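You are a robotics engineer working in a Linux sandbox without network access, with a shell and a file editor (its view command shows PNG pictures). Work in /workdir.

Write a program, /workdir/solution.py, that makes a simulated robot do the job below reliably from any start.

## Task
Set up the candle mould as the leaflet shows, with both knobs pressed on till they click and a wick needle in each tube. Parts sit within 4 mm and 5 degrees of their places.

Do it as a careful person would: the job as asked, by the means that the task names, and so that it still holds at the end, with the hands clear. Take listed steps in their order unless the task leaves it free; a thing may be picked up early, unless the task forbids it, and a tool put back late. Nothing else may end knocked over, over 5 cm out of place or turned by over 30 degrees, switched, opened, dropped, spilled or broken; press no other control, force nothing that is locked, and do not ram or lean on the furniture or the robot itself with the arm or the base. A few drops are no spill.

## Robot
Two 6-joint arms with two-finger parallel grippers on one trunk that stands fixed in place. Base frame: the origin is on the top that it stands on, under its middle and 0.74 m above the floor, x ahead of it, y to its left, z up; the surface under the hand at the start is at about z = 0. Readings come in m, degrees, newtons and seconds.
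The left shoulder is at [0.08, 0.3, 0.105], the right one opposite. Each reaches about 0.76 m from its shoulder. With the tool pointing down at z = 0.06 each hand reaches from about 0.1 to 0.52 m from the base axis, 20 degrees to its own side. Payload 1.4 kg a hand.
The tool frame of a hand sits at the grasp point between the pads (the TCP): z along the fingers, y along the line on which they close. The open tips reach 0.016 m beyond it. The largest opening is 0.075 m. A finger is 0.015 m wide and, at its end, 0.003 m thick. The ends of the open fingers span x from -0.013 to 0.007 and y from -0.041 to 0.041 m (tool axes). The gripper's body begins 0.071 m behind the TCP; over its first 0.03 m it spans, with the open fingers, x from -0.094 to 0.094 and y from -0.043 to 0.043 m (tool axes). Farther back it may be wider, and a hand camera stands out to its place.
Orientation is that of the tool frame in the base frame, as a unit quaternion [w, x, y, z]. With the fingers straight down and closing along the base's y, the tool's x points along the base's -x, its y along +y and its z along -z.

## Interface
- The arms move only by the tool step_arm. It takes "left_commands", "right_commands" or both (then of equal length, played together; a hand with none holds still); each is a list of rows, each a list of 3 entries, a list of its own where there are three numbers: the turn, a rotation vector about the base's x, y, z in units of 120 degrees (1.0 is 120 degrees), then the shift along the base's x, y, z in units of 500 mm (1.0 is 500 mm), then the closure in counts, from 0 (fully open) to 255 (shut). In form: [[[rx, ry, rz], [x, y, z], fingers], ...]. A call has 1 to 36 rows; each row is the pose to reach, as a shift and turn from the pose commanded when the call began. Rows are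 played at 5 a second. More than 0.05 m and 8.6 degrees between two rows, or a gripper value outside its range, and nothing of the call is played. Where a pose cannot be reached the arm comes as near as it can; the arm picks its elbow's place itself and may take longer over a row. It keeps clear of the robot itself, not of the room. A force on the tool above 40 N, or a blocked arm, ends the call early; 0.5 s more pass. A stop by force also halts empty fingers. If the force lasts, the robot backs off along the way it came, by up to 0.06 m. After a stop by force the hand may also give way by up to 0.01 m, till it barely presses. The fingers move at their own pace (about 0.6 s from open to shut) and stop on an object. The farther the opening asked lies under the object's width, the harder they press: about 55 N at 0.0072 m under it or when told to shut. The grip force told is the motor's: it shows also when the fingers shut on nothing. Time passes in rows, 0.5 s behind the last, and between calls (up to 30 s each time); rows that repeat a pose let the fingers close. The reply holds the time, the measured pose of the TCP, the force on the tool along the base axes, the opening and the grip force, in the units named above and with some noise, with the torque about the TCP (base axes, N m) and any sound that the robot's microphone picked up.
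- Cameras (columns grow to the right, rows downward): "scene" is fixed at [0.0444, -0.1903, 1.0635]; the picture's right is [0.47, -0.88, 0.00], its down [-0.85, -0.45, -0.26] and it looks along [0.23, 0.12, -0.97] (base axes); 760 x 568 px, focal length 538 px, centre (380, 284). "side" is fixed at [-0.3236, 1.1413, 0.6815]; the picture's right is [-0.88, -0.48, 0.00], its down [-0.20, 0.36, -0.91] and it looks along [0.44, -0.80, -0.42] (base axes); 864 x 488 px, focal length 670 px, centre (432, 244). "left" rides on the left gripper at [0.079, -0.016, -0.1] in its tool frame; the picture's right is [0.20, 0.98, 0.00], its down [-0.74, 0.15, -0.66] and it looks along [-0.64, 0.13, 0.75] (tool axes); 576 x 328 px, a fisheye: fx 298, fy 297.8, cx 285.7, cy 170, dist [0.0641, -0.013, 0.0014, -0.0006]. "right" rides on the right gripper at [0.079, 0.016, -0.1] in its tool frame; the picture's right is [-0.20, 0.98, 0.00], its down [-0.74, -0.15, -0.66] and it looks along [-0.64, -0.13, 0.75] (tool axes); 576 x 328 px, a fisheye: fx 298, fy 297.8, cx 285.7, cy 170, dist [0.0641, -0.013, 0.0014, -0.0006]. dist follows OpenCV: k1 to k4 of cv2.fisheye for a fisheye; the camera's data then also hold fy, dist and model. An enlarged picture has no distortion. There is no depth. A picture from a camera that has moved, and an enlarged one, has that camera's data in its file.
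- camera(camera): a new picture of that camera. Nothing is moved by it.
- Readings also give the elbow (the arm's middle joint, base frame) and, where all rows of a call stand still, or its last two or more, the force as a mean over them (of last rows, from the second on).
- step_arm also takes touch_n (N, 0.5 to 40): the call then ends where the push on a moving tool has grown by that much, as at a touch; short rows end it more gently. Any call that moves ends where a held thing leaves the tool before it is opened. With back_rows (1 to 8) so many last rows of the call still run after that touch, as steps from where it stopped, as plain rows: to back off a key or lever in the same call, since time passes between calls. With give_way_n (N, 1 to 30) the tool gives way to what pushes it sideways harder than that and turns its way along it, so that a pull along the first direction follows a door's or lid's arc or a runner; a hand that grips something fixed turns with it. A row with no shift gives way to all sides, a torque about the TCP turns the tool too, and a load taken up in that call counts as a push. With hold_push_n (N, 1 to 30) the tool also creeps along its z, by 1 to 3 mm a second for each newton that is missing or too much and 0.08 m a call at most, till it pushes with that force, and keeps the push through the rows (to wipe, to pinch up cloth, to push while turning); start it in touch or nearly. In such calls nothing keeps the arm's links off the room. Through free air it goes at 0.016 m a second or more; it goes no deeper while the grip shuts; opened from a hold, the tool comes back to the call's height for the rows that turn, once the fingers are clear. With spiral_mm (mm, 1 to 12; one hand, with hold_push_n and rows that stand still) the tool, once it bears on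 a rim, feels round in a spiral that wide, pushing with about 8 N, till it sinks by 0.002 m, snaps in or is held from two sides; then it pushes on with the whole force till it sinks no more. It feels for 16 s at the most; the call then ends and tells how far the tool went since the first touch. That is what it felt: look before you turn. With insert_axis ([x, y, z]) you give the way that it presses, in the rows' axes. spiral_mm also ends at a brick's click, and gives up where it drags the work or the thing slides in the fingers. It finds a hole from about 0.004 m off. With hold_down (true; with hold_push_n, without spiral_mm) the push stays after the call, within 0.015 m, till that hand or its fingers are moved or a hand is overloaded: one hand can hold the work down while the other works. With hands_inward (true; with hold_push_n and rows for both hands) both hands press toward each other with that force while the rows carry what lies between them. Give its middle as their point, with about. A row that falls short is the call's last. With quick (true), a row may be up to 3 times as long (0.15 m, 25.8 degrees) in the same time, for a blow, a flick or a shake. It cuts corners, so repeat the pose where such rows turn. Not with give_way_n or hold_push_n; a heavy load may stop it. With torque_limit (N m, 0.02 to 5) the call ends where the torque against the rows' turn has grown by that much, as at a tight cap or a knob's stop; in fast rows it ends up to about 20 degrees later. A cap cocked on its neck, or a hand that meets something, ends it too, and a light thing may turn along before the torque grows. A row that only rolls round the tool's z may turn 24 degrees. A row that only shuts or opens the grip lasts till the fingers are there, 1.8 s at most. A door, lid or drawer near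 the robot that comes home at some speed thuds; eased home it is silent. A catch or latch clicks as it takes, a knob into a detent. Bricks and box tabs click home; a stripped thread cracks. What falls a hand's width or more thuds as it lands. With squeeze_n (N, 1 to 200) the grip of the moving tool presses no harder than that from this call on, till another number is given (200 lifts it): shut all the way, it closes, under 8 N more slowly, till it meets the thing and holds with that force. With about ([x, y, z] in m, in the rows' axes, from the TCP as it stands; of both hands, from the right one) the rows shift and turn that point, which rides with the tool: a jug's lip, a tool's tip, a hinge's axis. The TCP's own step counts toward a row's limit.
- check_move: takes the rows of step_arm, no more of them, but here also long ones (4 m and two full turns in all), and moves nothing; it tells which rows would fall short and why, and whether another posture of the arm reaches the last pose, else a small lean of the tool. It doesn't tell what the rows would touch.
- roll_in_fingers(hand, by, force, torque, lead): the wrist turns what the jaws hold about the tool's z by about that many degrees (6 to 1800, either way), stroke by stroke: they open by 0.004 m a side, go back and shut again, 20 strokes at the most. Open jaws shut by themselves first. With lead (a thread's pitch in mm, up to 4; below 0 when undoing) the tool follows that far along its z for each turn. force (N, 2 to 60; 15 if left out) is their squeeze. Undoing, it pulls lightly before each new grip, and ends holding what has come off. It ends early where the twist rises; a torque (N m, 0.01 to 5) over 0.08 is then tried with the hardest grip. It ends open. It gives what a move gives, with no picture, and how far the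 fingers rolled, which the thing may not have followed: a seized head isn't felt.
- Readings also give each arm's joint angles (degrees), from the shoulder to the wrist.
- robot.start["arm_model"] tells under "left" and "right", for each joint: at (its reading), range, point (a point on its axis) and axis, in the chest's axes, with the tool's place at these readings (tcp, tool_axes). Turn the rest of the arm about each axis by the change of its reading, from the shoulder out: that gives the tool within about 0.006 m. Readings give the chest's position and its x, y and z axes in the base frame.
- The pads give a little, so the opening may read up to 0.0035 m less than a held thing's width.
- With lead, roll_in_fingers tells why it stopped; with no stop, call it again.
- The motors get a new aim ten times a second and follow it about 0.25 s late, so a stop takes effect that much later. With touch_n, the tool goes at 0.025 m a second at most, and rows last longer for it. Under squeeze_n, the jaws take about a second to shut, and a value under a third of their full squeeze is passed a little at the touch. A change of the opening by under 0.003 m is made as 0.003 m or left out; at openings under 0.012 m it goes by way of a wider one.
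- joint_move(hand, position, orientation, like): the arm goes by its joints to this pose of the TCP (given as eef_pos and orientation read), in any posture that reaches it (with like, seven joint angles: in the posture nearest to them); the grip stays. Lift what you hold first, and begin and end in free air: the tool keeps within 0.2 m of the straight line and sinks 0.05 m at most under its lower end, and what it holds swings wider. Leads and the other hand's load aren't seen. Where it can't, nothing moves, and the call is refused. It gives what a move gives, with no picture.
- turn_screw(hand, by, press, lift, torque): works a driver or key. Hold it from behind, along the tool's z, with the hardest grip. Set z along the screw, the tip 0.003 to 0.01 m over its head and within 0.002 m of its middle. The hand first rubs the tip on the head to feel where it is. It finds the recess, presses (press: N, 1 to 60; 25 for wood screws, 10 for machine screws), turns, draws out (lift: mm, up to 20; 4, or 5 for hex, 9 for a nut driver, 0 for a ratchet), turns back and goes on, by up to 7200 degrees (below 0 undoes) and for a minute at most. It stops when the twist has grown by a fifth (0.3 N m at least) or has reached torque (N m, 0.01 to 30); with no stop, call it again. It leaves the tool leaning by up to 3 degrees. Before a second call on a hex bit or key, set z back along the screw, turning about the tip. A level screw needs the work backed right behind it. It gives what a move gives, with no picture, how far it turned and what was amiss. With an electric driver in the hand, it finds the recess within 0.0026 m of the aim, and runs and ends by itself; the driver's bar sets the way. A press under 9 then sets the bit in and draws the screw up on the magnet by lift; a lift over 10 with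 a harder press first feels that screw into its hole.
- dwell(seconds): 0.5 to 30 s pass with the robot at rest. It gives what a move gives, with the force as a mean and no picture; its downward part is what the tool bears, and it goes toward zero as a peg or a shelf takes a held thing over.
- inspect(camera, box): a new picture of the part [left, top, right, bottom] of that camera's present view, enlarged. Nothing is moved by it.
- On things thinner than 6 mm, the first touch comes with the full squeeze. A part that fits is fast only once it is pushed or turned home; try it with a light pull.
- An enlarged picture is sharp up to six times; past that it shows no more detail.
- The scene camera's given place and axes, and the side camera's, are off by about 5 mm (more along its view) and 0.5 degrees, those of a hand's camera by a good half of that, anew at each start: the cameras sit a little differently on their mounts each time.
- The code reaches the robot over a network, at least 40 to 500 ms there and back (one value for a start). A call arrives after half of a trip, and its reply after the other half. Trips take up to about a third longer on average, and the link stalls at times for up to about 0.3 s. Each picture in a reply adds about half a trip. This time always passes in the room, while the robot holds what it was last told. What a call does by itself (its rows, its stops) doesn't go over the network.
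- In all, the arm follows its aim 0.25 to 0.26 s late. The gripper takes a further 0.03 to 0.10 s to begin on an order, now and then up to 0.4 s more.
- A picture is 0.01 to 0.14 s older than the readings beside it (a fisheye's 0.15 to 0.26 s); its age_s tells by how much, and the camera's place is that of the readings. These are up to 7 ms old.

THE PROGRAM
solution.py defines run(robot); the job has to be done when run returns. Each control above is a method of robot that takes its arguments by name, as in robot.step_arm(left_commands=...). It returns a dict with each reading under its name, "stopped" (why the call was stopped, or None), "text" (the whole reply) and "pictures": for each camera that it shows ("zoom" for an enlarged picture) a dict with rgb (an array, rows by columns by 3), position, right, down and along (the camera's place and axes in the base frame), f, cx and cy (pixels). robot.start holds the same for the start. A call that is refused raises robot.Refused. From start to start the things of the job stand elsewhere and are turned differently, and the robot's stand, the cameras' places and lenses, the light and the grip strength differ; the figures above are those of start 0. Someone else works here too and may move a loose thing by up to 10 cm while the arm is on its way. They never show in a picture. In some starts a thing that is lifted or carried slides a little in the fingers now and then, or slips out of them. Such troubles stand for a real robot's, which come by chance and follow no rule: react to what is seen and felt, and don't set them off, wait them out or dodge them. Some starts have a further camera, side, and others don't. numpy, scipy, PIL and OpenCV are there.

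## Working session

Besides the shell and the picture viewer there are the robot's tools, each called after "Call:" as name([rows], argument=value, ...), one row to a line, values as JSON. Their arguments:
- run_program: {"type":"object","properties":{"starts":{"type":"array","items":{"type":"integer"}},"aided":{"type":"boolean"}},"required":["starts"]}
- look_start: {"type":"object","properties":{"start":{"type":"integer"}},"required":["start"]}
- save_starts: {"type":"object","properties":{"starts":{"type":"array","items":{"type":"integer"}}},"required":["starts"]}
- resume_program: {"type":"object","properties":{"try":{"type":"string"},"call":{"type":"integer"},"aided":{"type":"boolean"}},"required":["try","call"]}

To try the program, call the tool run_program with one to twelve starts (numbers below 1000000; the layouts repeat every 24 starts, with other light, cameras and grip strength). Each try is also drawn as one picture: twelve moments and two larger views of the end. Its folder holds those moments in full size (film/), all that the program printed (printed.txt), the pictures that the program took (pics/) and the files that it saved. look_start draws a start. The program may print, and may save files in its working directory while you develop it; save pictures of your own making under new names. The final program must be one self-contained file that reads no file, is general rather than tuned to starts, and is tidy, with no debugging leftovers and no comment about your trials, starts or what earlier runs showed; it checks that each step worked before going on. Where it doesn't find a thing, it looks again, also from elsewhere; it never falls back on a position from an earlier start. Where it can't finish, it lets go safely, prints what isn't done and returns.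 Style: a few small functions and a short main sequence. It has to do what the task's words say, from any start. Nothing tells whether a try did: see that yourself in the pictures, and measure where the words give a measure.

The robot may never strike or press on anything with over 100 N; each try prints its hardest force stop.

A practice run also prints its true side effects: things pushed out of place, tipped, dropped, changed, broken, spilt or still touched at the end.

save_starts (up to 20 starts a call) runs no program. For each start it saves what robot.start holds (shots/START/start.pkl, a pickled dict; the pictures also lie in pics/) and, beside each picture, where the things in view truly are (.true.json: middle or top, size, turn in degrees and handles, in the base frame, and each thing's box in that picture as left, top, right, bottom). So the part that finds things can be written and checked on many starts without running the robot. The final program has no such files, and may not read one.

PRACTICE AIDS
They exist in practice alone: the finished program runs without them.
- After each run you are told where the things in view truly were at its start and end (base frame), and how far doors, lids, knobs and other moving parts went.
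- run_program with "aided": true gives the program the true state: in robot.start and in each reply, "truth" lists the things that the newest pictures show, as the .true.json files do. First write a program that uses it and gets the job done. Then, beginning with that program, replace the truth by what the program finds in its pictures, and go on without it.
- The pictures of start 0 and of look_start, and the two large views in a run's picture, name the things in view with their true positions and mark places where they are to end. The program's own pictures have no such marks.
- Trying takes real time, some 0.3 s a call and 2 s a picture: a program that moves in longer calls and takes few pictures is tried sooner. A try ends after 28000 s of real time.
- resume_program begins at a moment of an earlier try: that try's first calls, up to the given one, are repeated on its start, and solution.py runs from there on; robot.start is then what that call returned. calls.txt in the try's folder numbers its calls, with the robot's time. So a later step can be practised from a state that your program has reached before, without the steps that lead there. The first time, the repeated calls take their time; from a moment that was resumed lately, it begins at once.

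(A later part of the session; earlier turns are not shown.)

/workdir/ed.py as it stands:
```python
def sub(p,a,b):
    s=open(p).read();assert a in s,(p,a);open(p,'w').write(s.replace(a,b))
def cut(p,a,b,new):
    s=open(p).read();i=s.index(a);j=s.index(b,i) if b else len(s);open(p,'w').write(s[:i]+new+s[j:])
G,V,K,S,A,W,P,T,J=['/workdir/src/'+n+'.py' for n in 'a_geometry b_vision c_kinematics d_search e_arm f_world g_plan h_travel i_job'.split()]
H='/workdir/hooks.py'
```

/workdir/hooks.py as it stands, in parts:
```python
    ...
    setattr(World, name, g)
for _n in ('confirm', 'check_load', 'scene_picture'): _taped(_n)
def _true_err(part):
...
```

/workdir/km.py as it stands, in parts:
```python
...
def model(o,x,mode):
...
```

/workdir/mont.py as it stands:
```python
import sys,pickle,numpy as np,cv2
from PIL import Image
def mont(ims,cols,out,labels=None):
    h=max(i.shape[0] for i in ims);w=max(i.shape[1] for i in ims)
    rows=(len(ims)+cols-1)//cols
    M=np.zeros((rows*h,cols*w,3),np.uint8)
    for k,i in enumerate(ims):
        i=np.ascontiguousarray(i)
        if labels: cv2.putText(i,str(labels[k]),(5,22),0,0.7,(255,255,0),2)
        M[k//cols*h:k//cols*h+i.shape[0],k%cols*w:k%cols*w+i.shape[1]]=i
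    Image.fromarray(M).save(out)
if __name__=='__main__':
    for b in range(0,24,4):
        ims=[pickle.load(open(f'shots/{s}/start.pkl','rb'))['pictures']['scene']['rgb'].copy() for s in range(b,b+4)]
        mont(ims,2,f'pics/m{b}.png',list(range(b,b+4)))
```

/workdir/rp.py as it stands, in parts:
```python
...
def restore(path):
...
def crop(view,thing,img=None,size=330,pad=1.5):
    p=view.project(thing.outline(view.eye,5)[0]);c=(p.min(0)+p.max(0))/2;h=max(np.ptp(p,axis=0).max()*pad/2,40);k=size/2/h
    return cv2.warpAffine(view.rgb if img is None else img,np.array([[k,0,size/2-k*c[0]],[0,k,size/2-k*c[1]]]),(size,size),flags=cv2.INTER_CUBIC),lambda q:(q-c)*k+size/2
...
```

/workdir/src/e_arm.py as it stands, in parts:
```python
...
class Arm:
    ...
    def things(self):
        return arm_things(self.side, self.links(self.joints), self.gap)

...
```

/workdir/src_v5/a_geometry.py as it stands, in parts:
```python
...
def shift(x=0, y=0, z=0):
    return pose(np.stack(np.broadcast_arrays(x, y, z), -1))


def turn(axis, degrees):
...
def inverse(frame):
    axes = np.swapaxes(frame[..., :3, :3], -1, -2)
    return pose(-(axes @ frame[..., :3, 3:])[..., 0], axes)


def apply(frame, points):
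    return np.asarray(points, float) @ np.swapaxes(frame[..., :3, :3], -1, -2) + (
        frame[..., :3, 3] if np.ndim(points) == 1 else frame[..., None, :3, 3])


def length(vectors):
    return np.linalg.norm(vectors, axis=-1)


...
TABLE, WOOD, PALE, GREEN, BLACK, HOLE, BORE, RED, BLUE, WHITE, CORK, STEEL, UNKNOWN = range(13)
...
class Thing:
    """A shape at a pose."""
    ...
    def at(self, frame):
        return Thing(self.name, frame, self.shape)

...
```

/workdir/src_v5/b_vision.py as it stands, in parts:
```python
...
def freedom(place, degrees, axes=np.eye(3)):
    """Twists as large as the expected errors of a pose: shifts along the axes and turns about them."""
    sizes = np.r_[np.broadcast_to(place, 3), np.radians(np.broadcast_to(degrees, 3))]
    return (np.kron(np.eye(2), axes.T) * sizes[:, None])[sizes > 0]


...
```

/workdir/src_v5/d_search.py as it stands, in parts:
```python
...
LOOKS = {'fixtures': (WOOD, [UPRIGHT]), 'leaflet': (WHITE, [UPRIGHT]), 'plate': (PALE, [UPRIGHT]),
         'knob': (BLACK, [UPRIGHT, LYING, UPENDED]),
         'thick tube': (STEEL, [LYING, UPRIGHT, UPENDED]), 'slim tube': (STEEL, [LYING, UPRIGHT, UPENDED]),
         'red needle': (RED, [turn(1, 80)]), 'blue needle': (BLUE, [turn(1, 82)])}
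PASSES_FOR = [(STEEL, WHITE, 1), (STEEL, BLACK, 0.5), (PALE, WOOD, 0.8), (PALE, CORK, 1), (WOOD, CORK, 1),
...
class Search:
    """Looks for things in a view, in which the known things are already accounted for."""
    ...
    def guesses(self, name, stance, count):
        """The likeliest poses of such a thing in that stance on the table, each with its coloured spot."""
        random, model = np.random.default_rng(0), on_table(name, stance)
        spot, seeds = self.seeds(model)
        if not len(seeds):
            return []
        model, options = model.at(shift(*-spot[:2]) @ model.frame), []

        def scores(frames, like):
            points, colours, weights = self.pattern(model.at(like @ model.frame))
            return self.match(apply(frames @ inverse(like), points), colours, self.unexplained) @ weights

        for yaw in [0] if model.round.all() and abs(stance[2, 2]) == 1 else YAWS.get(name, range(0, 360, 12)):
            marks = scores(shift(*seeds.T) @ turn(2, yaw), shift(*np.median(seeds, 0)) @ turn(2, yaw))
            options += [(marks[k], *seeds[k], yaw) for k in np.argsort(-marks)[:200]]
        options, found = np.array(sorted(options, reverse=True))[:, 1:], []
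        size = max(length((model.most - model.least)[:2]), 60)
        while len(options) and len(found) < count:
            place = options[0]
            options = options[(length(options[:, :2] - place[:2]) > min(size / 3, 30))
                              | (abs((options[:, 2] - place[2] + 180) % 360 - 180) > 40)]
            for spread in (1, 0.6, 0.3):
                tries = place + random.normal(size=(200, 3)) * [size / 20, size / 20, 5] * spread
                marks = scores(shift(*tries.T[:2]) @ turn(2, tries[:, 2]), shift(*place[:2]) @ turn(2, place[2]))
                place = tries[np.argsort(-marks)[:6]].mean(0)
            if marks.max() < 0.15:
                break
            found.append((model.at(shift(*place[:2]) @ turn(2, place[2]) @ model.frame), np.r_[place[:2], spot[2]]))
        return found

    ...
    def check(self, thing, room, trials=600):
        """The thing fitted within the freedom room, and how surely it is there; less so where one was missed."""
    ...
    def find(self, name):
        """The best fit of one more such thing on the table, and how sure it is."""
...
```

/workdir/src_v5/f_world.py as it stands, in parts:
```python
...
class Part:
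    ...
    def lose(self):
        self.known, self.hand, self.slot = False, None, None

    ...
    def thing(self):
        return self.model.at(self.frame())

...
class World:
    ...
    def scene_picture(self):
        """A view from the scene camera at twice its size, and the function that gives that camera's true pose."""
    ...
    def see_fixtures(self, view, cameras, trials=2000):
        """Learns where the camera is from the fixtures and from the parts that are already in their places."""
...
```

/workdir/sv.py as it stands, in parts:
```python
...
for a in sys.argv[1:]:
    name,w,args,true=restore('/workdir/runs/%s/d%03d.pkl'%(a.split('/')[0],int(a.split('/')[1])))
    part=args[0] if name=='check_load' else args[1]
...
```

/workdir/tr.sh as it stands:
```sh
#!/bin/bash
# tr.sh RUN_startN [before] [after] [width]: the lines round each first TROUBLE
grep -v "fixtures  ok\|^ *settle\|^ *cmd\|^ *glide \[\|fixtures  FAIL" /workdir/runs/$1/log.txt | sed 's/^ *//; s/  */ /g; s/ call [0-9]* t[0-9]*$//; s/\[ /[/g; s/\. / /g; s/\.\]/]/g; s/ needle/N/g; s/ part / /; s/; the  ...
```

View /workdir/pics/v.png

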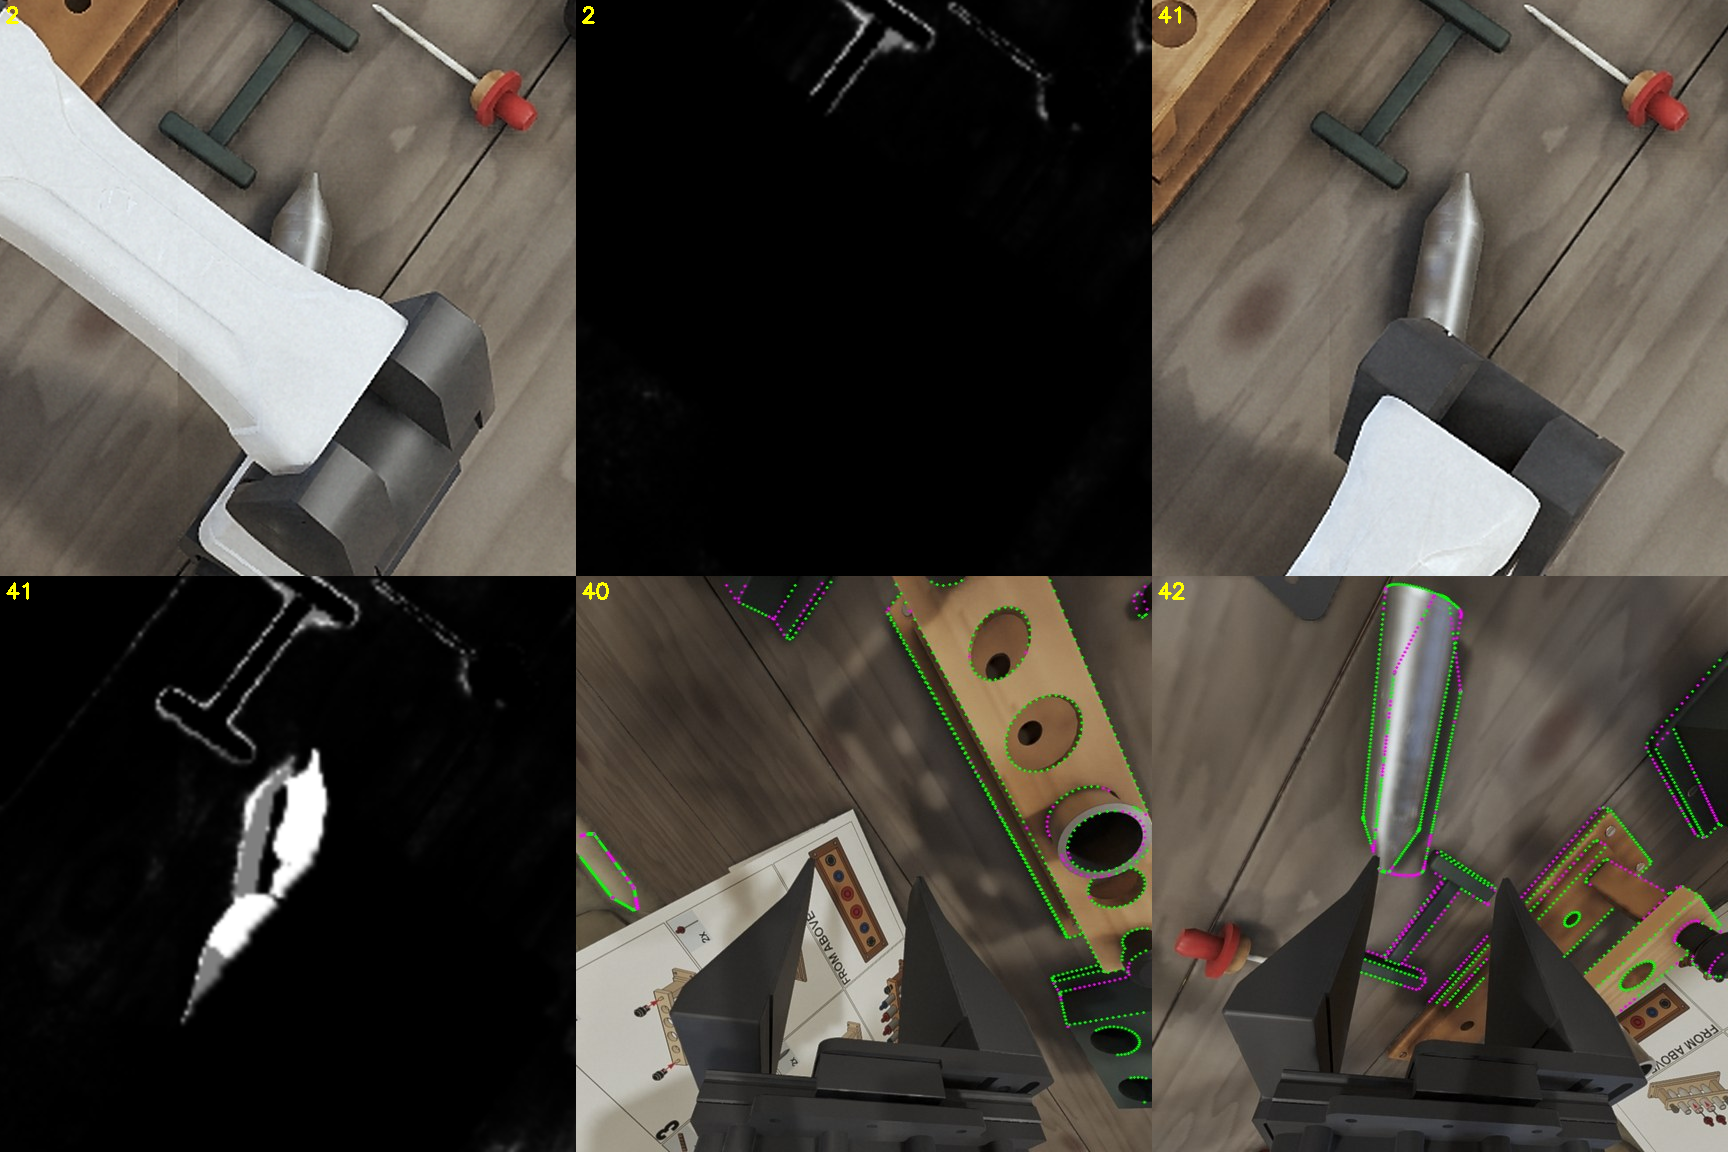

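Call:
run_program(starts=[82,83,84,85,86,87,88,89], aided=true)

```text
start 82: the program ran to its end; ended at 1732 s after 996 calls; force stops 0; side effects: none; picture: runs/030_start82/film.png
truly, at the start (base frame, m): rack plate middle [0.262, 0.109, 0.015], turned -89.0 degrees; slim mould tube middle [0.308, 0.492, 0.067], turned -90.0 degrees; blue wick needle middle [0.346, -0.03, 0.062], turned -90.0 degrees; slim mould tube middle [0.308, 0.428, 0.067], turned -90.0 degrees; blue wick needle middle [0.346, -0.094, 0.062], turned -90.0 degrees; thick mould tube middle [0.243, 0.563, 0.016], turned 18.0 degrees; red wick needle middle [0.079, 0.146, 0.011], turned 115.0 degrees; thick mould tube middle [0.486, 0.207, 0.016], turned -176.0 degrees; red wick needle middle [0.531, 0.118, 0.045], turned 53.0 degrees; black knob middle [0.143, 0.075, 0.015], turned -148.0 degrees; black knob middle [0.332, -0.218, 0.015], turned -33.0 degrees; candle mould leaflet middle [0.622, 0.124, 0.133], turned -104.0 degrees
truly, at the end (base frame, m): rack plate middle [0.331, 0.2, 0.081], turned -90.0 degrees; slim mould tube middle [0.33, 0.269, 0.069], turned -156.0 degrees; blue wick needle middle [0.33, 0.269, 0.097], turned -105.0 degrees; slim mould tube middle [0.33, 0.131, 0.069], turned 119.0 degrees; blue wick needle middle [0.33, 0.131, 0.097], turned -62.0 degrees; thick mould tube middle [0.33, 0.176, 0.069], turned 48.0 degrees; red wick needle middle [0.329, 0.224, 0.097], turned 77.0 degrees; thick mould tube middle [0.33, 0.224, 0.069], turned 48.0 degrees; red wick needle middle [0.33, 0.177, 0.097], turned -30.0 degrees; black knob middle [0.33, 0.308, 0.102], turned -11.0 degrees; black knob middle [0.33, 0.092, 0.102],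 turned -13.0 degrees
no red needle is found
The candle mould is set up.

start 83: the program ran to its end; ended at 1145 s after 870 calls; force stops 0; side effects: none; picture: runs/030_start83/film.png
truly, at the start (base frame, m): rack plate middle [0.183, 0.48, 0.006], turned 117.0 degrees; slim mould tube middle [0.308, 0.492, 0.067], turned -90.0 degrees; blue wick needle middle [0.346, -0.03, 0.062], turned -90.0 degrees; slim mould tube middle [0.308, 0.428, 0.067], turned -90.0 degrees; blue wick needle middle [0.346, -0.094, 0.062], turned -90.0 degrees; thick mould tube middle [0.475, 0.412, 0.015], turned -11.0 degrees; red wick needle middle [0.208, -0.211, 0.011], turned -60.0 degrees; thick mould tube middle [0.471, 0.062, 0.016], turned 86.0 degrees; red wick needle middle [0.2, -0.009, 0.011], turned -73.0 degrees; black knob middle [0.428, 0.127, 0.015], turned -104.0 degrees; black knob middle [0.245, 0.055, 0.015], turned 159.0 degrees
truly, at the end (base frame, m): rack plate middle [0.331, 0.2, 0.081], turned 90.0 degrees; slim mould tube middle [0.33, 0.131, 0.069], turned 161.0 degrees; blue wick needle middle [0.33, 0.131, 0.097], turned -54.0 degrees; slim mould tube middle [0.33, 0.269, 0.069], turned -159.0 degrees; blue wick needle middle [0.33, 0.27, 0.097], turned -36.0 degrees; thick mould tube middle [0.33, 0.224, 0.069], turned -45.0 degrees; red wick needle middle [0.33, 0.176, 0.097], turned 84.0 degrees; thick mould tube middle [0.33, 0.176, 0.069], turned 134.0 degrees; red wick needle middle [0.33, 0.225, 0.097], turned 117.0 degrees; black knob middle [0.33, 0.308, 0.102], turned -112.0 degrees; black knob middle [0.33, 0.092, 0.102], turned -92.0 degrees
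The candle mould is set up.

start 84: the program ran to its end; ended at 1059 s after 793 calls; force stops 0; side effects: none; picture: runs/030_start84/film.png
truly, at the start (base frame, m): rack plate middle [0.226, 0.12, 0.018], turned 91.0 degrees; slim mould tube middle [0.308, 0.442, 0.067], turned -90.0 degrees; blue wick needle middle [0.346, -0.08, 0.062], turned -90.0 degrees; slim mould tube middle [0.308, 0.378, 0.067], turned -90.0 degrees; blue wick needle middle [0.346, -0.144, 0.062], turned -90.0 degrees; thick mould tube middle [0.25, 0.449, 0.015], turned -26.0 degrees; red wick needle middle [0.164, -0.098, 0.011], turned -23.0 degrees; thick mould tube middle [0.38, 0.321, 0.015], turned -81.0 degrees; red wick needle middle [0.572, -0.09, 0.011], turned 33.0 degrees; black knob middle [0.187, 0.279, 0.015], turned 45.0 degrees; black knob middle [0.431, 0.045, 0.015], turned 107.0 degrees; candle mould leaflet middle [0.61, 0.238, 0.133], turned -80.0 degrees
truly, at the end (base frame, m): rack plate middle [0.331, 0.149, 0.081], turned 90.0 degrees; slim mould tube middle [0.33, 0.081, 0.069], turned 113.0 degrees; blue wick needle middle [0.329, 0.218, 0.097], turned 1.0 degrees; slim mould tube middle [0.33, 0.219, 0.069], turned -116.0 degrees; blue wick needle middle [0.331, 0.081, 0.097], turned 6.0 degrees; thick mould tube middle [0.33, 0.174, 0.069], turned 40.0 degrees; red wick needle middle [0.33, 0.175, 0.097], turned 26.0 degrees; thick mould tube middle [0.33, 0.126, 0.069], turned 83.0 degrees; red wick needle middle [0.329, 0.126, 0.097], turned 72.0 degrees; black knob middle [0.33, 0.042, 0.102], turned -42.0 degrees; black knob middle [0.33, 0.258, 0.102], turned 41.0 degrees
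the knob is not where it was
The candle mould is set up.

start 85: the program ran to its end; ended at 1133 s after 826 calls; force stops 0; side effects: none; picture: runs/030_start85/film.png
truly, at the start (base frame, m): rack plate middle [0.415, 0.139, 0.006], turned 90.0 degrees; slim mould tube middle [0.258, 0.442, 0.067], turned -90.0 degrees; blue wick needle middle [0.296, -0.08, 0.062], turned -90.0 degrees; slim mould tube middle [0.258, 0.378, 0.067], turned -90.0 degrees; blue wick needle middle [0.296, -0.144, 0.062], turned -90.0 degrees; thick mould tube middle [0.223, 0.321, 0.015], turned 91.0 degrees; red wick needle middle [0.246, -0.237, 0.011], turned -119.0 degrees; thick mould tube middle [0.178, 0.453, 0.016], turned -165.0 degrees; red wick needle middle [0.496, -0.174, 0.011], turned 146.0 degrees; black knob middle [0.156, 0.007, 0.015], turned 74.0 degrees; black knob middle [0.157, -0.15, 0.015], turned -68.0 degrees; candle mould leaflet middle [0.577, 0.164, 0.133], turned -89.0 degrees
truly, at the end (base frame, m): rack plate middle [0.28, 0.151, 0.081], turned 90.0 degrees; slim mould tube middle [0.28, 0.08, 0.069], turned 163.0 degrees; blue wick needle middle [0.28, 0.219, 0.097], turned 3.0 degrees; slim mould tube middle [0.28, 0.219, 0.069], turned 160.0 degrees; blue wick needle middle [0.279, 0.08, 0.097], turned -92.0 degrees; thick mould tube middle [0.28, 0.174, 0.069], turned 106.0 degrees; red wick needle middle [0.279, 0.126, 0.097], turned 79.0 degrees; thick mould tube middle [0.28, 0.126, 0.069], turned 99.0 degrees; red wick needle middle [0.279, 0.173, 0.097], turned 143.0 degrees; black knob middle [0.28, 0.042, 0.102], turned 168.0 degrees; black knob middle [0.28, 0.258, 0.102], turned -60.0 degrees
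the thick tube does not lie as planned
the thick tube is not where it was
the right arm fell short
the red needle is not seen where it was put
The candle mould is set up.

start 86: the program ran to its end; ended at 1158 s after 810 calls; force stops 0; side effects: none; picture: runs/030_start86/film.png
truly, at the start (base frame, m): rack plate middle [0.154, 0.035, 0.006], turned -70.0 degrees; slim mould tube middle [0.308, 0.392, 0.067], turned -90.0 degrees; blue wick needle middle [0.346, -0.13, 0.062], turned -90.0 degrees; slim mould tube middle [0.308, 0.328, 0.067], turned -90.0 degrees; blue wick needle middle [0.346, -0.194, 0.062], turned -90.0 degrees; thick mould tube middle [0.469, 0.461, 0.015], turned -41.0 degrees; red wick needle middle [0.492, -0.189, 0.011], turned 57.0 degrees; thick mould tube middle [0.271, 0.537, 0.016], turned -85.0 degrees; red wick needle middle [0.259, -0.167, 0.011], turned -22.0 degrees; black knob middle [0.497, -0.121, 0.015], turned -70.0 degrees; black knob middle [0.448, 0.144, 0.015], turned -79.0 degrees; candle mould leaflet middle [0.63, 0.152, 0.133], turned -83.0 degrees
truly, at the end (base frame, m): rack plate middle [0.331, 0.101, 0.081], turned -90.0 degrees; slim mould tube middle [0.33, 0.031, 0.069], turned -180.0 degrees; blue wick needle middle [0.331, 0.169, 0.097], turned -8.0 degrees; slim mould tube middle [0.33, 0.17, 0.069], turned -165.0 degrees; blue wick needle middle [0.33, 0.032, 0.097], turned -51.0 degrees; thick mould tube middle [0.33, 0.076, 0.069], turned -60.0 degrees; red wick needle middle [0.329, 0.076, 0.097], turned 98.0 degrees; thick mould tube middle [0.33, 0.124, 0.069], turned -17.0 degrees; red wick needle middle [0.33, 0.124, 0.097], turned -163.0 degrees;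 black knob middle [0.33, -0.008, 0.102], turned -40.0 degrees; black knob middle [0.33, 0.208, 0.102], turned -79.0 degrees
the plate is not where it was
The candle mould is set up.

start 87: the program ran to its end; ended at 1007 s after 739 calls; force stops 0; side effects: none; picture: runs/030_start87/film.png
truly, at the start (base frame, m): rack plate middle [0.152, 0.23, 0.006], turned 93.0 degrees; slim mould tube middle [0.308, 0.342, 0.067], turned -90.0 degrees; blue wick needle middle [0.346, -0.18, 0.062], turned -90.0 degrees; slim mould tube middle [0.308, 0.278, 0.067], turned -90.0 degrees; blue wick needle middle [0.346, -0.244, 0.062], turned -90.0 degrees; thick mould tube middle [0.454, 0.436, 0.016], turned -140.0 degrees; red wick needle middle [0.598, -0.274, 0.011], turned -96.0 degrees; thick mould tube middle [0.31, 0.41, 0.016], turned -102.0 degrees; red wick needle middle [0.228, -0.268, 0.011], turned 24.0 degrees; black knob middle [0.475, -0.281, 0.015], turned -71.0 degrees; black knob middle [0.229, -0.119, 0.015], turned 140.0 degrees; candle mould leaflet middle [0.613, 0.081, 0.133], turned -102.0 degrees
truly, at the end (base frame, m): rack plate middle [0.331, 0.051, 0.081], turned 90.0 degrees; slim mould tube middle [0.33, -0.019, 0.069], turned 177.0 degrees; blue wick needle middle [0.331, 0.119, 0.097], turned -67.0 degrees; slim mould tube middle [0.33, 0.119, 0.069], turned -150.0 degrees; blue wick needle middle [0.33, -0.019, 0.097], turned -74.0 degrees; thick mould tube middle [0.33, 0.026, 0.069], turned -146.0 degrees; red wick needle middle [0.33, 0.025, 0.097], turned 69.0 degrees; thick mould tube middle [0.33, 0.074, 0.069], turned -7.0 degrees; red wick needle middle [0.33, 0.074, 0.097], turned 179.0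 degrees; black knob middle [0.33, -0.058, 0.102], turned -88.0 degrees; black knob middle [0.33, 0.158, 0.102], turned 143.0 degrees
The candle mould is set up.

start 88: the program ran to its end; ended at 1353 s after 862 calls; force stops 0; side effects: none; picture: runs/030_start88/film.png
truly, at the start (base frame, m): rack plate middle [0.174, -0.031, 0.006], turned 103.0 degrees; slim mould tube middle [0.308, 0.392, 0.067], turned -90.0 degrees; blue wick needle middle [0.346, -0.13, 0.062], turned -90.0 degrees; slim mould tube middle [0.308, 0.328, 0.067], turned -90.0 degrees; blue wick needle middle [0.346, -0.194, 0.062], turned -90.0 degrees; thick mould tube middle [0.215, 0.304, 0.016], turned 118.0 degrees; red wick needle middle [0.374, 0.19, 0.02], turned 31.0 degrees; thick mould tube middle [0.462, 0.341, 0.015], turned -147.0 degrees; red wick needle middle [0.386, 0.041, 0.019], turned 71.0 degrees; black knob middle [0.271, -0.197, 0.015], turned -63.0 degrees; black knob middle [0.529, -0.065, 0.015], turned 51.0 degrees; candle mould leaflet middle [0.614, 0.194, 0.133], turned -83.0 degrees
truly, at the end (base frame, m): rack plate middle [0.331, 0.1, 0.081], turned 90.0 degrees; slim mould tube middle [0.33, 0.169, 0.069], turned 140.0 degrees; blue wick needle middle [0.329, 0.168, 0.097], turned -135.0 degrees; slim mould tube middle [0.33, 0.031, 0.069], turned 121.0 degrees; blue wick needle middle [0.33, 0.03, 0.097], turned -61.0 degrees; thick mould tube middle [0.33, 0.076, 0.069], turned 43.0 degrees; red wick needle middle [0.33, 0.075, 0.097], turned 79.0 degrees; thick mould tube middle [0.33, 0.124, 0.069], turned -46.0 degrees; red wick needle middle [0.331, 0.124, 0.097], turned 151.0 degrees; black knob middle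 [0.33, 0.208, 0.102], turned -60.0 degrees; black knob middle [0.33, -0.008, 0.102], turned 79.0 degrees
the left arm fell short
The candle mould is set up.

start 89: the program ran to its end; ended at 950 s after 739 calls; force stops 0; side effects: none; picture: runs/030_start89/film.png
truly, at the start (base frame, m): rack plate middle [0.134, -0.065, 0.006], turned -95.0 degrees; slim mould tube middle [0.308, 0.442, 0.067], turned -90.0 degrees; blue wick needle middle [0.346, -0.08, 0.062], turned -90.0 degrees; slim mould tube middle [0.308, 0.378, 0.067], turned -90.0 degrees; blue wick needle middle [0.346, -0.144, 0.062], turned -90.0 degrees; thick mould tube middle [0.498, 0.458, 0.016], turned 19.0 degrees; red wick needle middle [0.273, -0.019, 0.015], turned -54.0 degrees; thick mould tube middle [0.275, 0.112, 0.015], turned 1.0 degrees; red wick needle middle [0.432, -0.248, 0.011], turned 103.0 degrees; black knob middle [0.512, -0.1, 0.015], turned 30.0 degrees; black knob middle [0.133, 0.145, 0.015], turned -62.0 degrees; candle mould leaflet middle [0.588, 0.171, 0.133], turned -100.0 degrees
truly, at the end (base frame, m): rack plate middle [0.33, 0.149, 0.081], turned -90.0 degrees; slim mould tube middle [0.33, 0.081, 0.069], turned -174.0 degrees; blue wick needle middle [0.33, 0.219, 0.097], turned -3.0 degrees; slim mould tube middle [0.33, 0.219, 0.069], turned -154.0 degrees; blue wick needle middle [0.329, 0.081, 0.097], turned -14.0 degrees; thick mould tube middle [0.33, 0.174, 0.069], turned 62.0 degrees; red wick needle middle [0.33, 0.126, 0.097], turned 53.0 degrees; thick mould tube middle [0.33, 0.126, 0.069], turned 15.0 degrees; red wick needle middle [0.329, 0.174, 0.097], turned 117.0 degrees; black knob middle [0.33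, 0.042, 0.102], turned 81.0 degrees; black knob middle [0.33, 0.258, 0.102], turned -8.0 degrees
The candle mould is set up.
```

```bash
cd /workdir && grep "red needle\|move_home\|survey\|search_by\|glance\|lost" runs/030_start82/log.txt | sed 's/^ *//; s/  */ /g; s/ call [0-9]* t[0-9]*$//; s/\[ /[/g' | cut -c1-140 | uniq | awk 'NR<8 || /search_by|survey|glance|lost/ || (NR>22 && NR<62)' | head -60; for s in 85 88; do ./tr.sh 030_start$s 5 0 230 | grep -B5 "fell short" | head -14; done
```

```text
> survey
v1 part red needle ok q0.97 len56 moved [0. 0. -0.] [-0. -0. 0.] err [-1.4 1.5 -0.1] true [-250. -54. 11.] yaw 115.0 tilt 80
> survey
> move_home to[0. 0. 81.]
> move_home to[0. 108. 102.]
> move_home to[-0. -108. 102.]
> move_home to[-0. 24. 69.]
> line_up red needle[-0. 24. 186.] 76 1
v79 part red needle ok q0.79 len358 moved [0.7 -1.1 -0.1] [-1.7 0.2 0. ] err [1.1 0.1 0.1] true [1. 23. 112.] yaw 77.0 tilt 0
v80 part red needle ok q0.78 len358 moved [0.6 -1.1 -0.1] [-1.7 0.3 0. ] err [1.3 0.4 -0.6] true [-1. 23. 112.] yaw 77.0 tilt 1
> release red needle[2. 26. 97.] to[-0. 24. 97.]
v81 part red needle ok q0.85 len314 moved [0.2 0.1 -0.4] [0.1 -0. 0. ] err [0.2 0.1 -0.4] true [0. 24. 97.] yaw 77.0 tilt 0
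> search_by_hand red needle
> glance right
> glance left
> glance right
> glance left
> glance right
> glance left
TROUBLE no red needle is found
> survey
> search_by_hand red needle
> glance left
> glance right
> glance left
> glance right
> glance left
> glance right
v101 part red needle ok q0.66 len448 moved [-0.6 -0.8 0.5] [0.4 -0.7 -0.9] err [0.9 3.3 -2.7] true [202. -82. 45.] yaw 53.0 tilt 139
> move_home to[0. -24. 97.]
> carry red needle[203. -79. 42.] move(left cost 13.5 lean -110 at [-13.4 0. 59.3])to[-175. -206. 11.]
> take red needle[203. -79. 42.] move(left cost 13.5 lean -110 at [-13.4 0. 59.3])to[-175. -206. 11.]
v102 part red needle ok q0.66 len391 moved [-0.5 -3.6 1.6] [2. -2.1 -4.2] err [0.4 -0.3 -1.1] true [202. -82. 45.] yaw 53.0 tilt 139
v103 part red needle ok q0.76 len343 moved [0.6 0. -0.5] [-0.1 -0.4 0.3] err [1. -0.3 -1.6] true [202. -82. 45.] yaw 53.0 tilt 139
> put red needle[201. -82. 98.] to[-175. -206. 11.]
v104 part red needle ok q0.72 len359 moved [-0.2 0.1 0. ] [0.2 -1. -0.2] err [0.3 -0.8 -1. ] true [201. -81. 99.] yaw 54.0 tilt 139
> lower red needle[-174. -204. 72.]
v105 part red needle FAIL q0.45 len296 moved [0. 0. 0.] [0. 0. 0.] err [-1.9 0.6 -2.3] true [-172. -205. 74.] yaw 124.0 tilt 82
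> release red needle[-174. -206. 9.]
v106 part red needle ok q0.63 len434 moved [0.6 1.9 -2. ] [-1.3 2.3 -0.3] err [-0.1 1.6 -2.2] true [-174. -206. 11.] yaw 126.0 tilt 80
> move_home to[0. -24. 97.]
> carry red needle[-174. -204. 9.] move(left cost 5.0 lean -60 at [-8.5 0. 108.2])to[0. -24. 97.]
> take red needle[-174. -204. 9.] move(left cost 5.0 lean -60 at [-8.5 0. 108.2])to[0. -24. 97.]
v107 part red needle ok q0.90 len405 moved [-0.2 -0.1 0.9] [1.2 -2.3 -0.4] err [-0.3 1.5 -1.3] true [-174. -206. 11.] yaw 126.0 tilt 80
v108 part red needle ok q0.86 len350 moved [0.1 0.1 -0. ] [0.1 -0.2 0. ] err [-0.2 1.6 -1.3] true [-174. -206. 11.] yaw 126.0 tilt 80
> put red needle[-174. -205. 65.] to[0. -24. 97.]
> survey
> carry redN[-35 -387 11] move(right cost 2.0 lean 60 at [12.7 0 106 ])to[0 24 97]
> take redN[-35 -387 11] move(right cost 2.0 lean 60 at [12.7 0 106 ])to[0 24 97]
v64 redN ok q0.66 len429 moved [-0.2 -0.3 -0.3] [0.2 0.3 0.2] err [-2.1 -0 -0.3] true [-33 -387 11] yaw -119.0 tilt 80
v65 redN ok q0.66 len461 moved [-0 0.1 0.1] [-0.1 -0.2 -0.1] err [-2 0.1 -0.3] true [-33 -387 11] yaw -119.0 tilt 80
!! call 527 step_arm None ["right hand out of reach, approached as far as the arm can: row 1 (row 1: the arm would meet the robot's body; short by 0.004 m and 0.0 degrees)"]
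TROUBLE the right arm fell short
> carry thick tube[-160 235 16] move(left cost 1.2 lean 60 at [7.9 0 111.3])to[-0 -24 69]
> take thick tube[-160 235 16] move(left cost 1.2 lean 60 at [7.9 0 111.3])to[-0 -24 69]
v44 thick tube ok q0.93 len405 moved [0 -1.4 0.8] [-0.4 -0.1 0.1] err [-0.4 0.5 1.4] true [-160 233 15] yaw -167.0 tilt 90
v45 thick tube ok q0.87 len396 moved [0 0.1 0.1] [0.3 0.1 -0 ] err [-0.4 0.5 1.6] true [-160 233 15] yaw -167.0 tilt 90
!! call 381 step_arm None ["left hand out of reach, approached as far as the arm can: row 1 (row 1: the arm would meet the robot's body; short by 0.004 m and 0.0 degrees)"]
TROUBLE the left arm fell short
```

```bash
cd /workdir && export OMP_NUM_THREADS=1 OPENBLAS_NUM_THREADS=1; cat > t_drop.py <<'E'
from rp import *
from mont import mont
ims=[];lab=[]
for r,n in (('030_start82',1),('030_start82',2),('027_start58',1),('023_start10',1),('008_start10',1)):
    try: name,w,args,true=restore('runs/%s/d%03d.pkl'%(r,n))
    except Exception as e: print(r,e); continue
    n2,w2,_,true=restore('runs/%s/d%03d.pkl'%(r,11))
    w.origin,w.fixtures,w.slots,w.leaflet=w2.origin,w2.fixtures,w2.slots,w2.leaflet
    if not [t for t in true if t.name=='red needle']: true=restore('runs/%s/d%03d.pkl'%(r,2))[3]
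    view,cam=w.scene_picture(); w.see_fixtures(view,cam)
    t=Thing('red needle',w.origin@shift(201,-82,45)@turn(2,53)@turn(0,139)@shift(z=-54))
    for p in w.parts:
        if p.known and p.name=='red needle' and length(p.thing().middle-t.middle)<50: p.lose()
    other=Thing('red needle',w.origin@shift(-251,-54,11)@turn(2,115)@turn(0,80)@shift(z=-54))
    s=Search(view,w.things()+[other],w.misses)
    ims.append(crop(view,t,size=400,pad=2)[0]);lab.append(r)
    ims.append(crop(view,t,img=np.repeat(cv2.resize((s.unexplained[...,RED]*255).astype(np.uint8),view.rgb.shape[1::-1])[...,None],3,2),size=400,pad=2)[0]);lab.append(r)
    f,sure=s.find('red needle'); print(r,t.middle,t.axis,f and (f.middle,f.axis),sure, s.check(t,freedom(1,1))[1], view.eye, w.leaflet[0].middle)
mont(ims,4,'pics/v.png',lab)
E
python t_drop.py
```

```text
030_start82 [536.54 107.67  45.  ] [ 0.52 -0.4  -0.75] (array([493.87, 156.96,  10.87]), array([ 0.05, -0.98,  0.17])) 0.3045695689896496 0.4548740244802463 [ -19.78  527.57 1422.4 ] [626.28 112.96 132.5 ]
030_start82 [536.54 107.67  45.  ] [ 0.52 -0.4  -0.75] (array([512.57,  78.29,  20.98]), array([-0.04,  0.95,  0.32])) 0.3066115639638116 0.44703229570282804 [ -18.89  526.44 1422.95] [626.28 112.96 132.5 ]
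027_start58 [540.17 120.74  45.  ] [ 0.53 -0.39 -0.75] (array([541.13, 120.2 ,  42.84]), array([-0.7 ,  0.03, -0.72])) 0.6910644844774826 0.06385091370096738 [ 459.2   166.22 1118.07] [630.24 124.18 132.5 ]
023_start10 [523.98 116.22  45.  ] [ 0.52 -0.4  -0.75] (array([524.82, 116.03,  43.31]), array([-0.7 ,  0.04, -0.71])) 0.6642744087689654 0.09033188619712917 [ 441.94  268.36 1123.42] [614.47 121.65 132.5 ]
008_start10 [Errno 2] No such file or directory: 'runs/008_start10/d001.pkl'
```

View /workdir/pics/v.png

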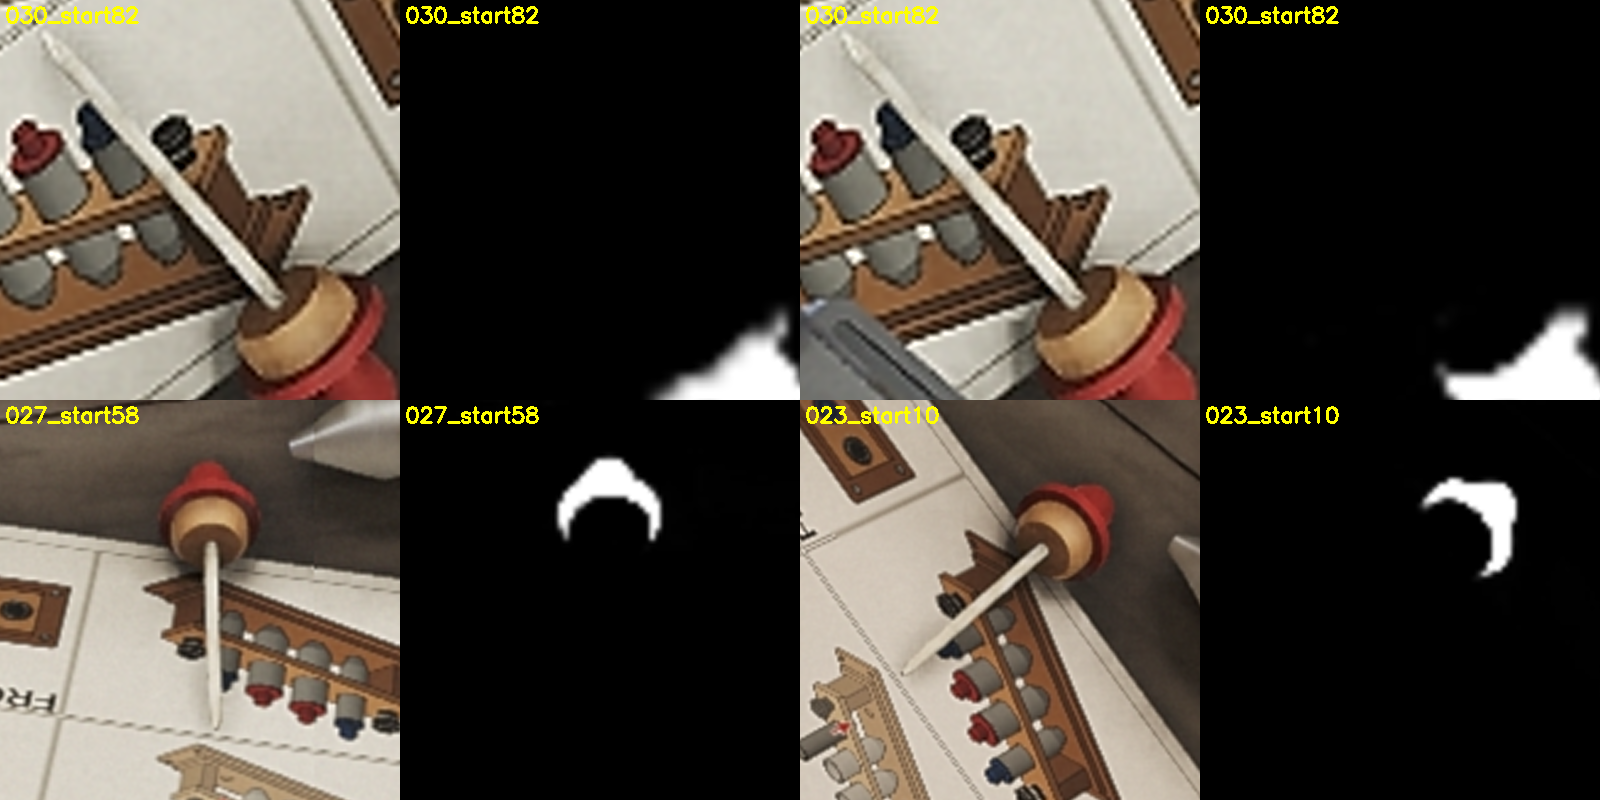

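```bash
cd /workdir && export OMP_NUM_THREADS=1 OPENBLAS_NUM_THREADS=1; sed -i "s/for _n in ('confirm', 'check_load', 'scene_picture'): _taped(_n)/for _n in ('confirm', 'check_load', 'scene_picture', 'glance'): _taped(_n)/" hooks.py; cat > t_drop.py <<'E'
from rp import *
for r,n in (('030_start82',1),('030_start82',2),('030_start82',94),('030_start82',95),('027_start58',1),('027_start58',2),('023_start10',1),('027_start58',113)):
    try: name,w,args,true=restore('runs/%s/d%03d.pkl'%(r,n))
    except Exception as e: print(r,e); continue
    n2,w2,_,true=restore('runs/%s/d%03d.pkl'%(r,11))
    if n<3: w.origin,w.fixtures,w.slots,w.leaflet=w2.origin,w2.fixtures,w2.slots,w2.leaflet
    view,cam=w.scene_picture(); w.see_fixtures(view,cam)
    for p in w.parts:
        if p.known and p.name=='red needle' and not p.slot: p.lose()
    other=Thing('red needle',w.origin@shift(-251,-54,11)@turn(2,115)@turn(0,80)@shift(z=-54))
    s=Search(view,w.things()+[other],w.misses)
    for st in ([80],[110],[125],[140],[155]):
        LOOKS['red needle']=(RED,[turn(1,a) for a in st])
        t0=time.time();f,sure=s.find('red needle'); print(r,n,st,f and (apply(inverse(w.origin),f.middle).round(),f.axis),'%.2f'%sure,'%.1fs'%(time.time()-t0))
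E
python t_drop.py
```

```text
030_start82 1 [80] (array([158., -33.,  11.]), array([ 0.05, -0.98,  0.17])) 0.30 2.1s
030_start82 1 [110] (array([ 178., -121.,   12.]), array([0.11, 0.97, 0.2 ])) 0.31 1.9s
030_start82 1 [125] (array([158., -32.,  11.]), array([ 0.06, -0.98,  0.17])) 0.29 2.2s
030_start82 1 [140] (array([202., -90.,  42.]), array([-0.67,  0.26, -0.69])) 0.62 2.1s
030_start82 1 [155] (array([-196.,  -76.,   30.]), array([ 0.  ,  1.  , -0.09])) 0.08 1.7s
030_start82 2 [80] (array([ 177., -111.,   21.]), array([-0.04,  0.95,  0.32])) 0.31 1.9s
030_start82 2 [110] (array([135., -70.,  11.]), array([ 0.9 , -0.4 ,  0.17])) 0.09 1.5s
030_start82 2 [125] (array([ 180., -111.,   11.]), array([0.28, 0.95, 0.17])) 0.09 1.7s
030_start82 2 [140] (array([ 156., -122.,   11.]), array([0.3 , 0.94, 0.17])) 0.09 1.0s
030_start82 2 [155] (array([ 155., -109.,   20.]), array([ 0.48,  0.87, -0.09])) 0.03 1.1s
030_start82 94 [80] (array([186., -60.,  26.]), array([-0.71, -0.52,  0.47])) 0.32 2.3s
030_start82 94 [110] (array([182., -75.,  35.]), array([-0.73,  0.25,  0.63])) 0.23 1.7s
030_start82 94 [125] (array([ 179., -106.,   23.]), array([-0.43,  0.81,  0.41])) 0.15 1.6s
030_start82 94 [140] (array([203., -83.,  44.]), array([-0.68,  0.04, -0.73])) 0.63 1.3s
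030_start82 94 [155] (array([ 161., -118.,   20.]), array([ 0.28,  0.96, -0.09])) 0.20 1.3s
030_start82 95 [80] (array([ 152., -106.,   11.]), array([0.54, 0.83, 0.17])) 0.04 2.1s
030_start82 95 [110] (array([122., -94.,  11.]), array([0.96, 0.22, 0.17])) 0.02 2.0s
030_start82 95 [125] (array([ 137., -115.,   11.]), array([0.6 , 0.78, 0.17])) 0.02 2.3s
030_start82 95 [140] (array([201., -82.,  44.]), array([-0.68,  0.08, -0.73])) 0.77 2.0s
030_start82 95 [155] (array([ 164., -115.,   19.]), array([ 0.49,  0.87, -0.09])) 0.04 2.3s
027_start58 1 [80] (array([202., -83.,  43.]), array([-0.7 ,  0.03, -0.72])) 0.69 2.7s
027_start58 1 [110] (array([202., -83.,  43.]), array([-0.7 ,  0.03, -0.71])) 0.70 2.6s
027_start58 1 [125] (array([202., -83.,  44.]), array([-0.68,  0.03, -0.73])) 0.70 2.6s
027_start58 1 [140] (array([202., -83.,  44.]), array([-0.68,  0.03, -0.73])) 0.70 2.5s
027_start58 1 [155] (array([200., -90.,  44.]), array([-0.62,  0.27, -0.73])) 0.49 1.6s
027_start58 2 [80] (array([202., -82.,  43.]), array([-0.69,  0.03, -0.72])) 0.71 2.8s
027_start58 2 [110] (array([202., -82.,  43.]), array([-0.7 ,  0.03, -0.72])) 0.71 2.9s
027_start58 2 [125] (array([202., -82.,  44.]), array([-0.68,  0.03, -0.74])) 0.74 2.7s
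027_start58 2 [140] (array([202., -82.,  44.]), array([-0.68,  0.03, -0.74])) 0.74 2.7s
027_start58 2 [155] (array([202., -82.,  44.]), array([-0.67,  0.03, -0.74])) 0.72 1.9s
023_start10 1 [80] (array([202., -82.,  43.]), array([-0.7 ,  0.04, -0.71])) 0.66 2.5s
023_start10 1 [110] (array([202., -82.,  43.]), array([-0.69,  0.04, -0.72])) 0.66 2.4s
023_start10 1 [125] (array([202., -82.,  44.]), array([-0.67,  0.03, -0.74])) 0.70 2.5s
023_start10 1 [140] (array([202., -82.,  44.]), array([-0.68,  0.03, -0.74])) 0.70 2.4s
023_start10 1 [155] (array([199., -90.,  43.]), array([-0.59,  0.38, -0.71])) 0.32 1.7s
027_start58 113 [80] (array([-26., -73., 105.]), array([0.29, 0.59, 0.75])) 0.17 0.4s
027_start58 113 [110] (array([-15., -45., 141.]), array([-0.  , -0.03, -1.  ])) 0.11 0.4s
027_start58 113 [125] (array([-27., -84., 127.]), array([0.32, 0.85, 0.42])) 0.15 0.4s
027_start58 113 [140] (array([-24., -81., 129.]), array([0.35, 0.92, 0.16])) 0.22 0.4s
027_start58 113 [155] (array([-22., -95., 106.]), array([-0.04,  1.  , -0.09])) 0.06 0.4s
```

```bash
cd /workdir && export OMP_NUM_THREADS=1 OPENBLAS_NUM_THREADS=1; python - <<'E'
from ed import *
sub(S,"""'red needle': (RED, [turn(1, 80)]), 'blue needle': (BLUE, [turn(1, 82)])}""","""'red needle': (RED, turn(1, [80, 135])), 'blue needle': (BLUE, turn(1, [82, 135]))}""")
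sub(S,"""        model, options = model.at(shift(*-spot[:2]) @ model.frame), []
""","""        model, options = model.at(shift(*-spot[:2]) @ model.frame), []
        likeness = np.where(np.arange(UNKNOWN) == LOOKS[name][0], self.unexplained, self.likeness)
""")
sub(S,"colours, self.unexplained) @ weights","colours, likeness) @ weights")
E
sed -i 's/for st in (\[80\],\[110\],\[125\],\[140\],\[155\])/for st in ([80],[80,125],[80,135])/' t_drop.py; python t_drop.py
```

```text
030_start82 1 [80] (array([158., -33.,  11.]), array([ 0.05, -0.98,  0.17])) 0.30 1.7s
030_start82 1 [80, 125] (array([158., -33.,  11.]), array([ 0.05, -0.98,  0.17])) 0.30 2.6s
030_start82 1 [80, 135] (array([158., -33.,  11.]), array([ 0.05, -0.98,  0.17])) 0.30 2.7s
030_start82 2 [80] (array([182., -85.,  37.]), array([-0.54,  0.51,  0.67])) 0.04 1.5s
030_start82 2 [80, 125] (array([ 178., -111.,   11.]), array([0.24, 0.96, 0.17])) 0.06 2.2s
030_start82 2 [80, 135] (array([204., -84.,  44.]), array([-0.65,  0.13, -0.75])) 0.63 2.3s
030_start82 94 [80] (array([194., -47.,  25.]), array([-0.62, -0.66,  0.43])) 0.31 1.7s
030_start82 94 [80, 125] (array([194., -47.,  25.]), array([-0.62, -0.66,  0.43])) 0.31 2.4s
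030_start82 94 [80, 135] (array([194., -47.,  25.]), array([-0.62, -0.66,  0.43])) 0.31 2.6s
030_start82 95 [80] (array([ 150., -108.,   11.]), array([0.52, 0.84, 0.17])) 0.03 2.1s
030_start82 95 [80, 125] (array([ 178., -117.,   12.]), array([0.26, 0.95, 0.17])) 0.04 3.0s
030_start82 95 [80, 135] (array([ 150., -108.,   11.]), array([0.52, 0.84, 0.17])) 0.03 3.0s
027_start58 1 [80] (array([198., -93.,  42.]), array([-0.61,  0.38, -0.69])) 0.36 2.4s
027_start58 1 [80, 125] (array([202., -83.,  44.]), array([-0.68,  0.03, -0.73])) 0.65 3.1s
027_start58 1 [80, 135] (array([202., -83.,  44.]), array([-0.69,  0.03, -0.73])) 0.64 3.1s
027_start58 2 [80] (array([ 197., -100.,   39.]), array([-0.43,  0.64, -0.64])) 0.33 2.6s
027_start58 2 [80, 125] (array([202., -82.,  44.]), array([-0.68,  0.03, -0.74])) 0.69 3.3s
027_start58 2 [80, 135] (array([202., -82.,  44.]), array([-0.68,  0.03, -0.73])) 0.69 3.7s
023_start10 1 [80] (array([202., -82.,  43.]), array([-0.69,  0.04, -0.72])) 0.66 2.5s
023_start10 1 [80, 125] (array([202., -82.,  43.]), array([-0.69,  0.04, -0.72])) 0.66 3.4s
023_start10 1 [80, 135] (array([202., -82.,  43.]), array([-0.69,  0.04, -0.72])) 0.66 3.3s
027_start58 113 [80] (array([-24., -65.,  92.]), array([0.29, 0.51, 0.81])) 0.19 1.5s
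027_start58 113 [80, 125] (array([-26., -78., 110.]), array([0.36, 0.84, 0.42])) 0.21 2.8s
027_start58 113 [80, 135] (array([-24., -65.,  92.]), array([0.29, 0.51, 0.81])) 0.19 2.7s
```

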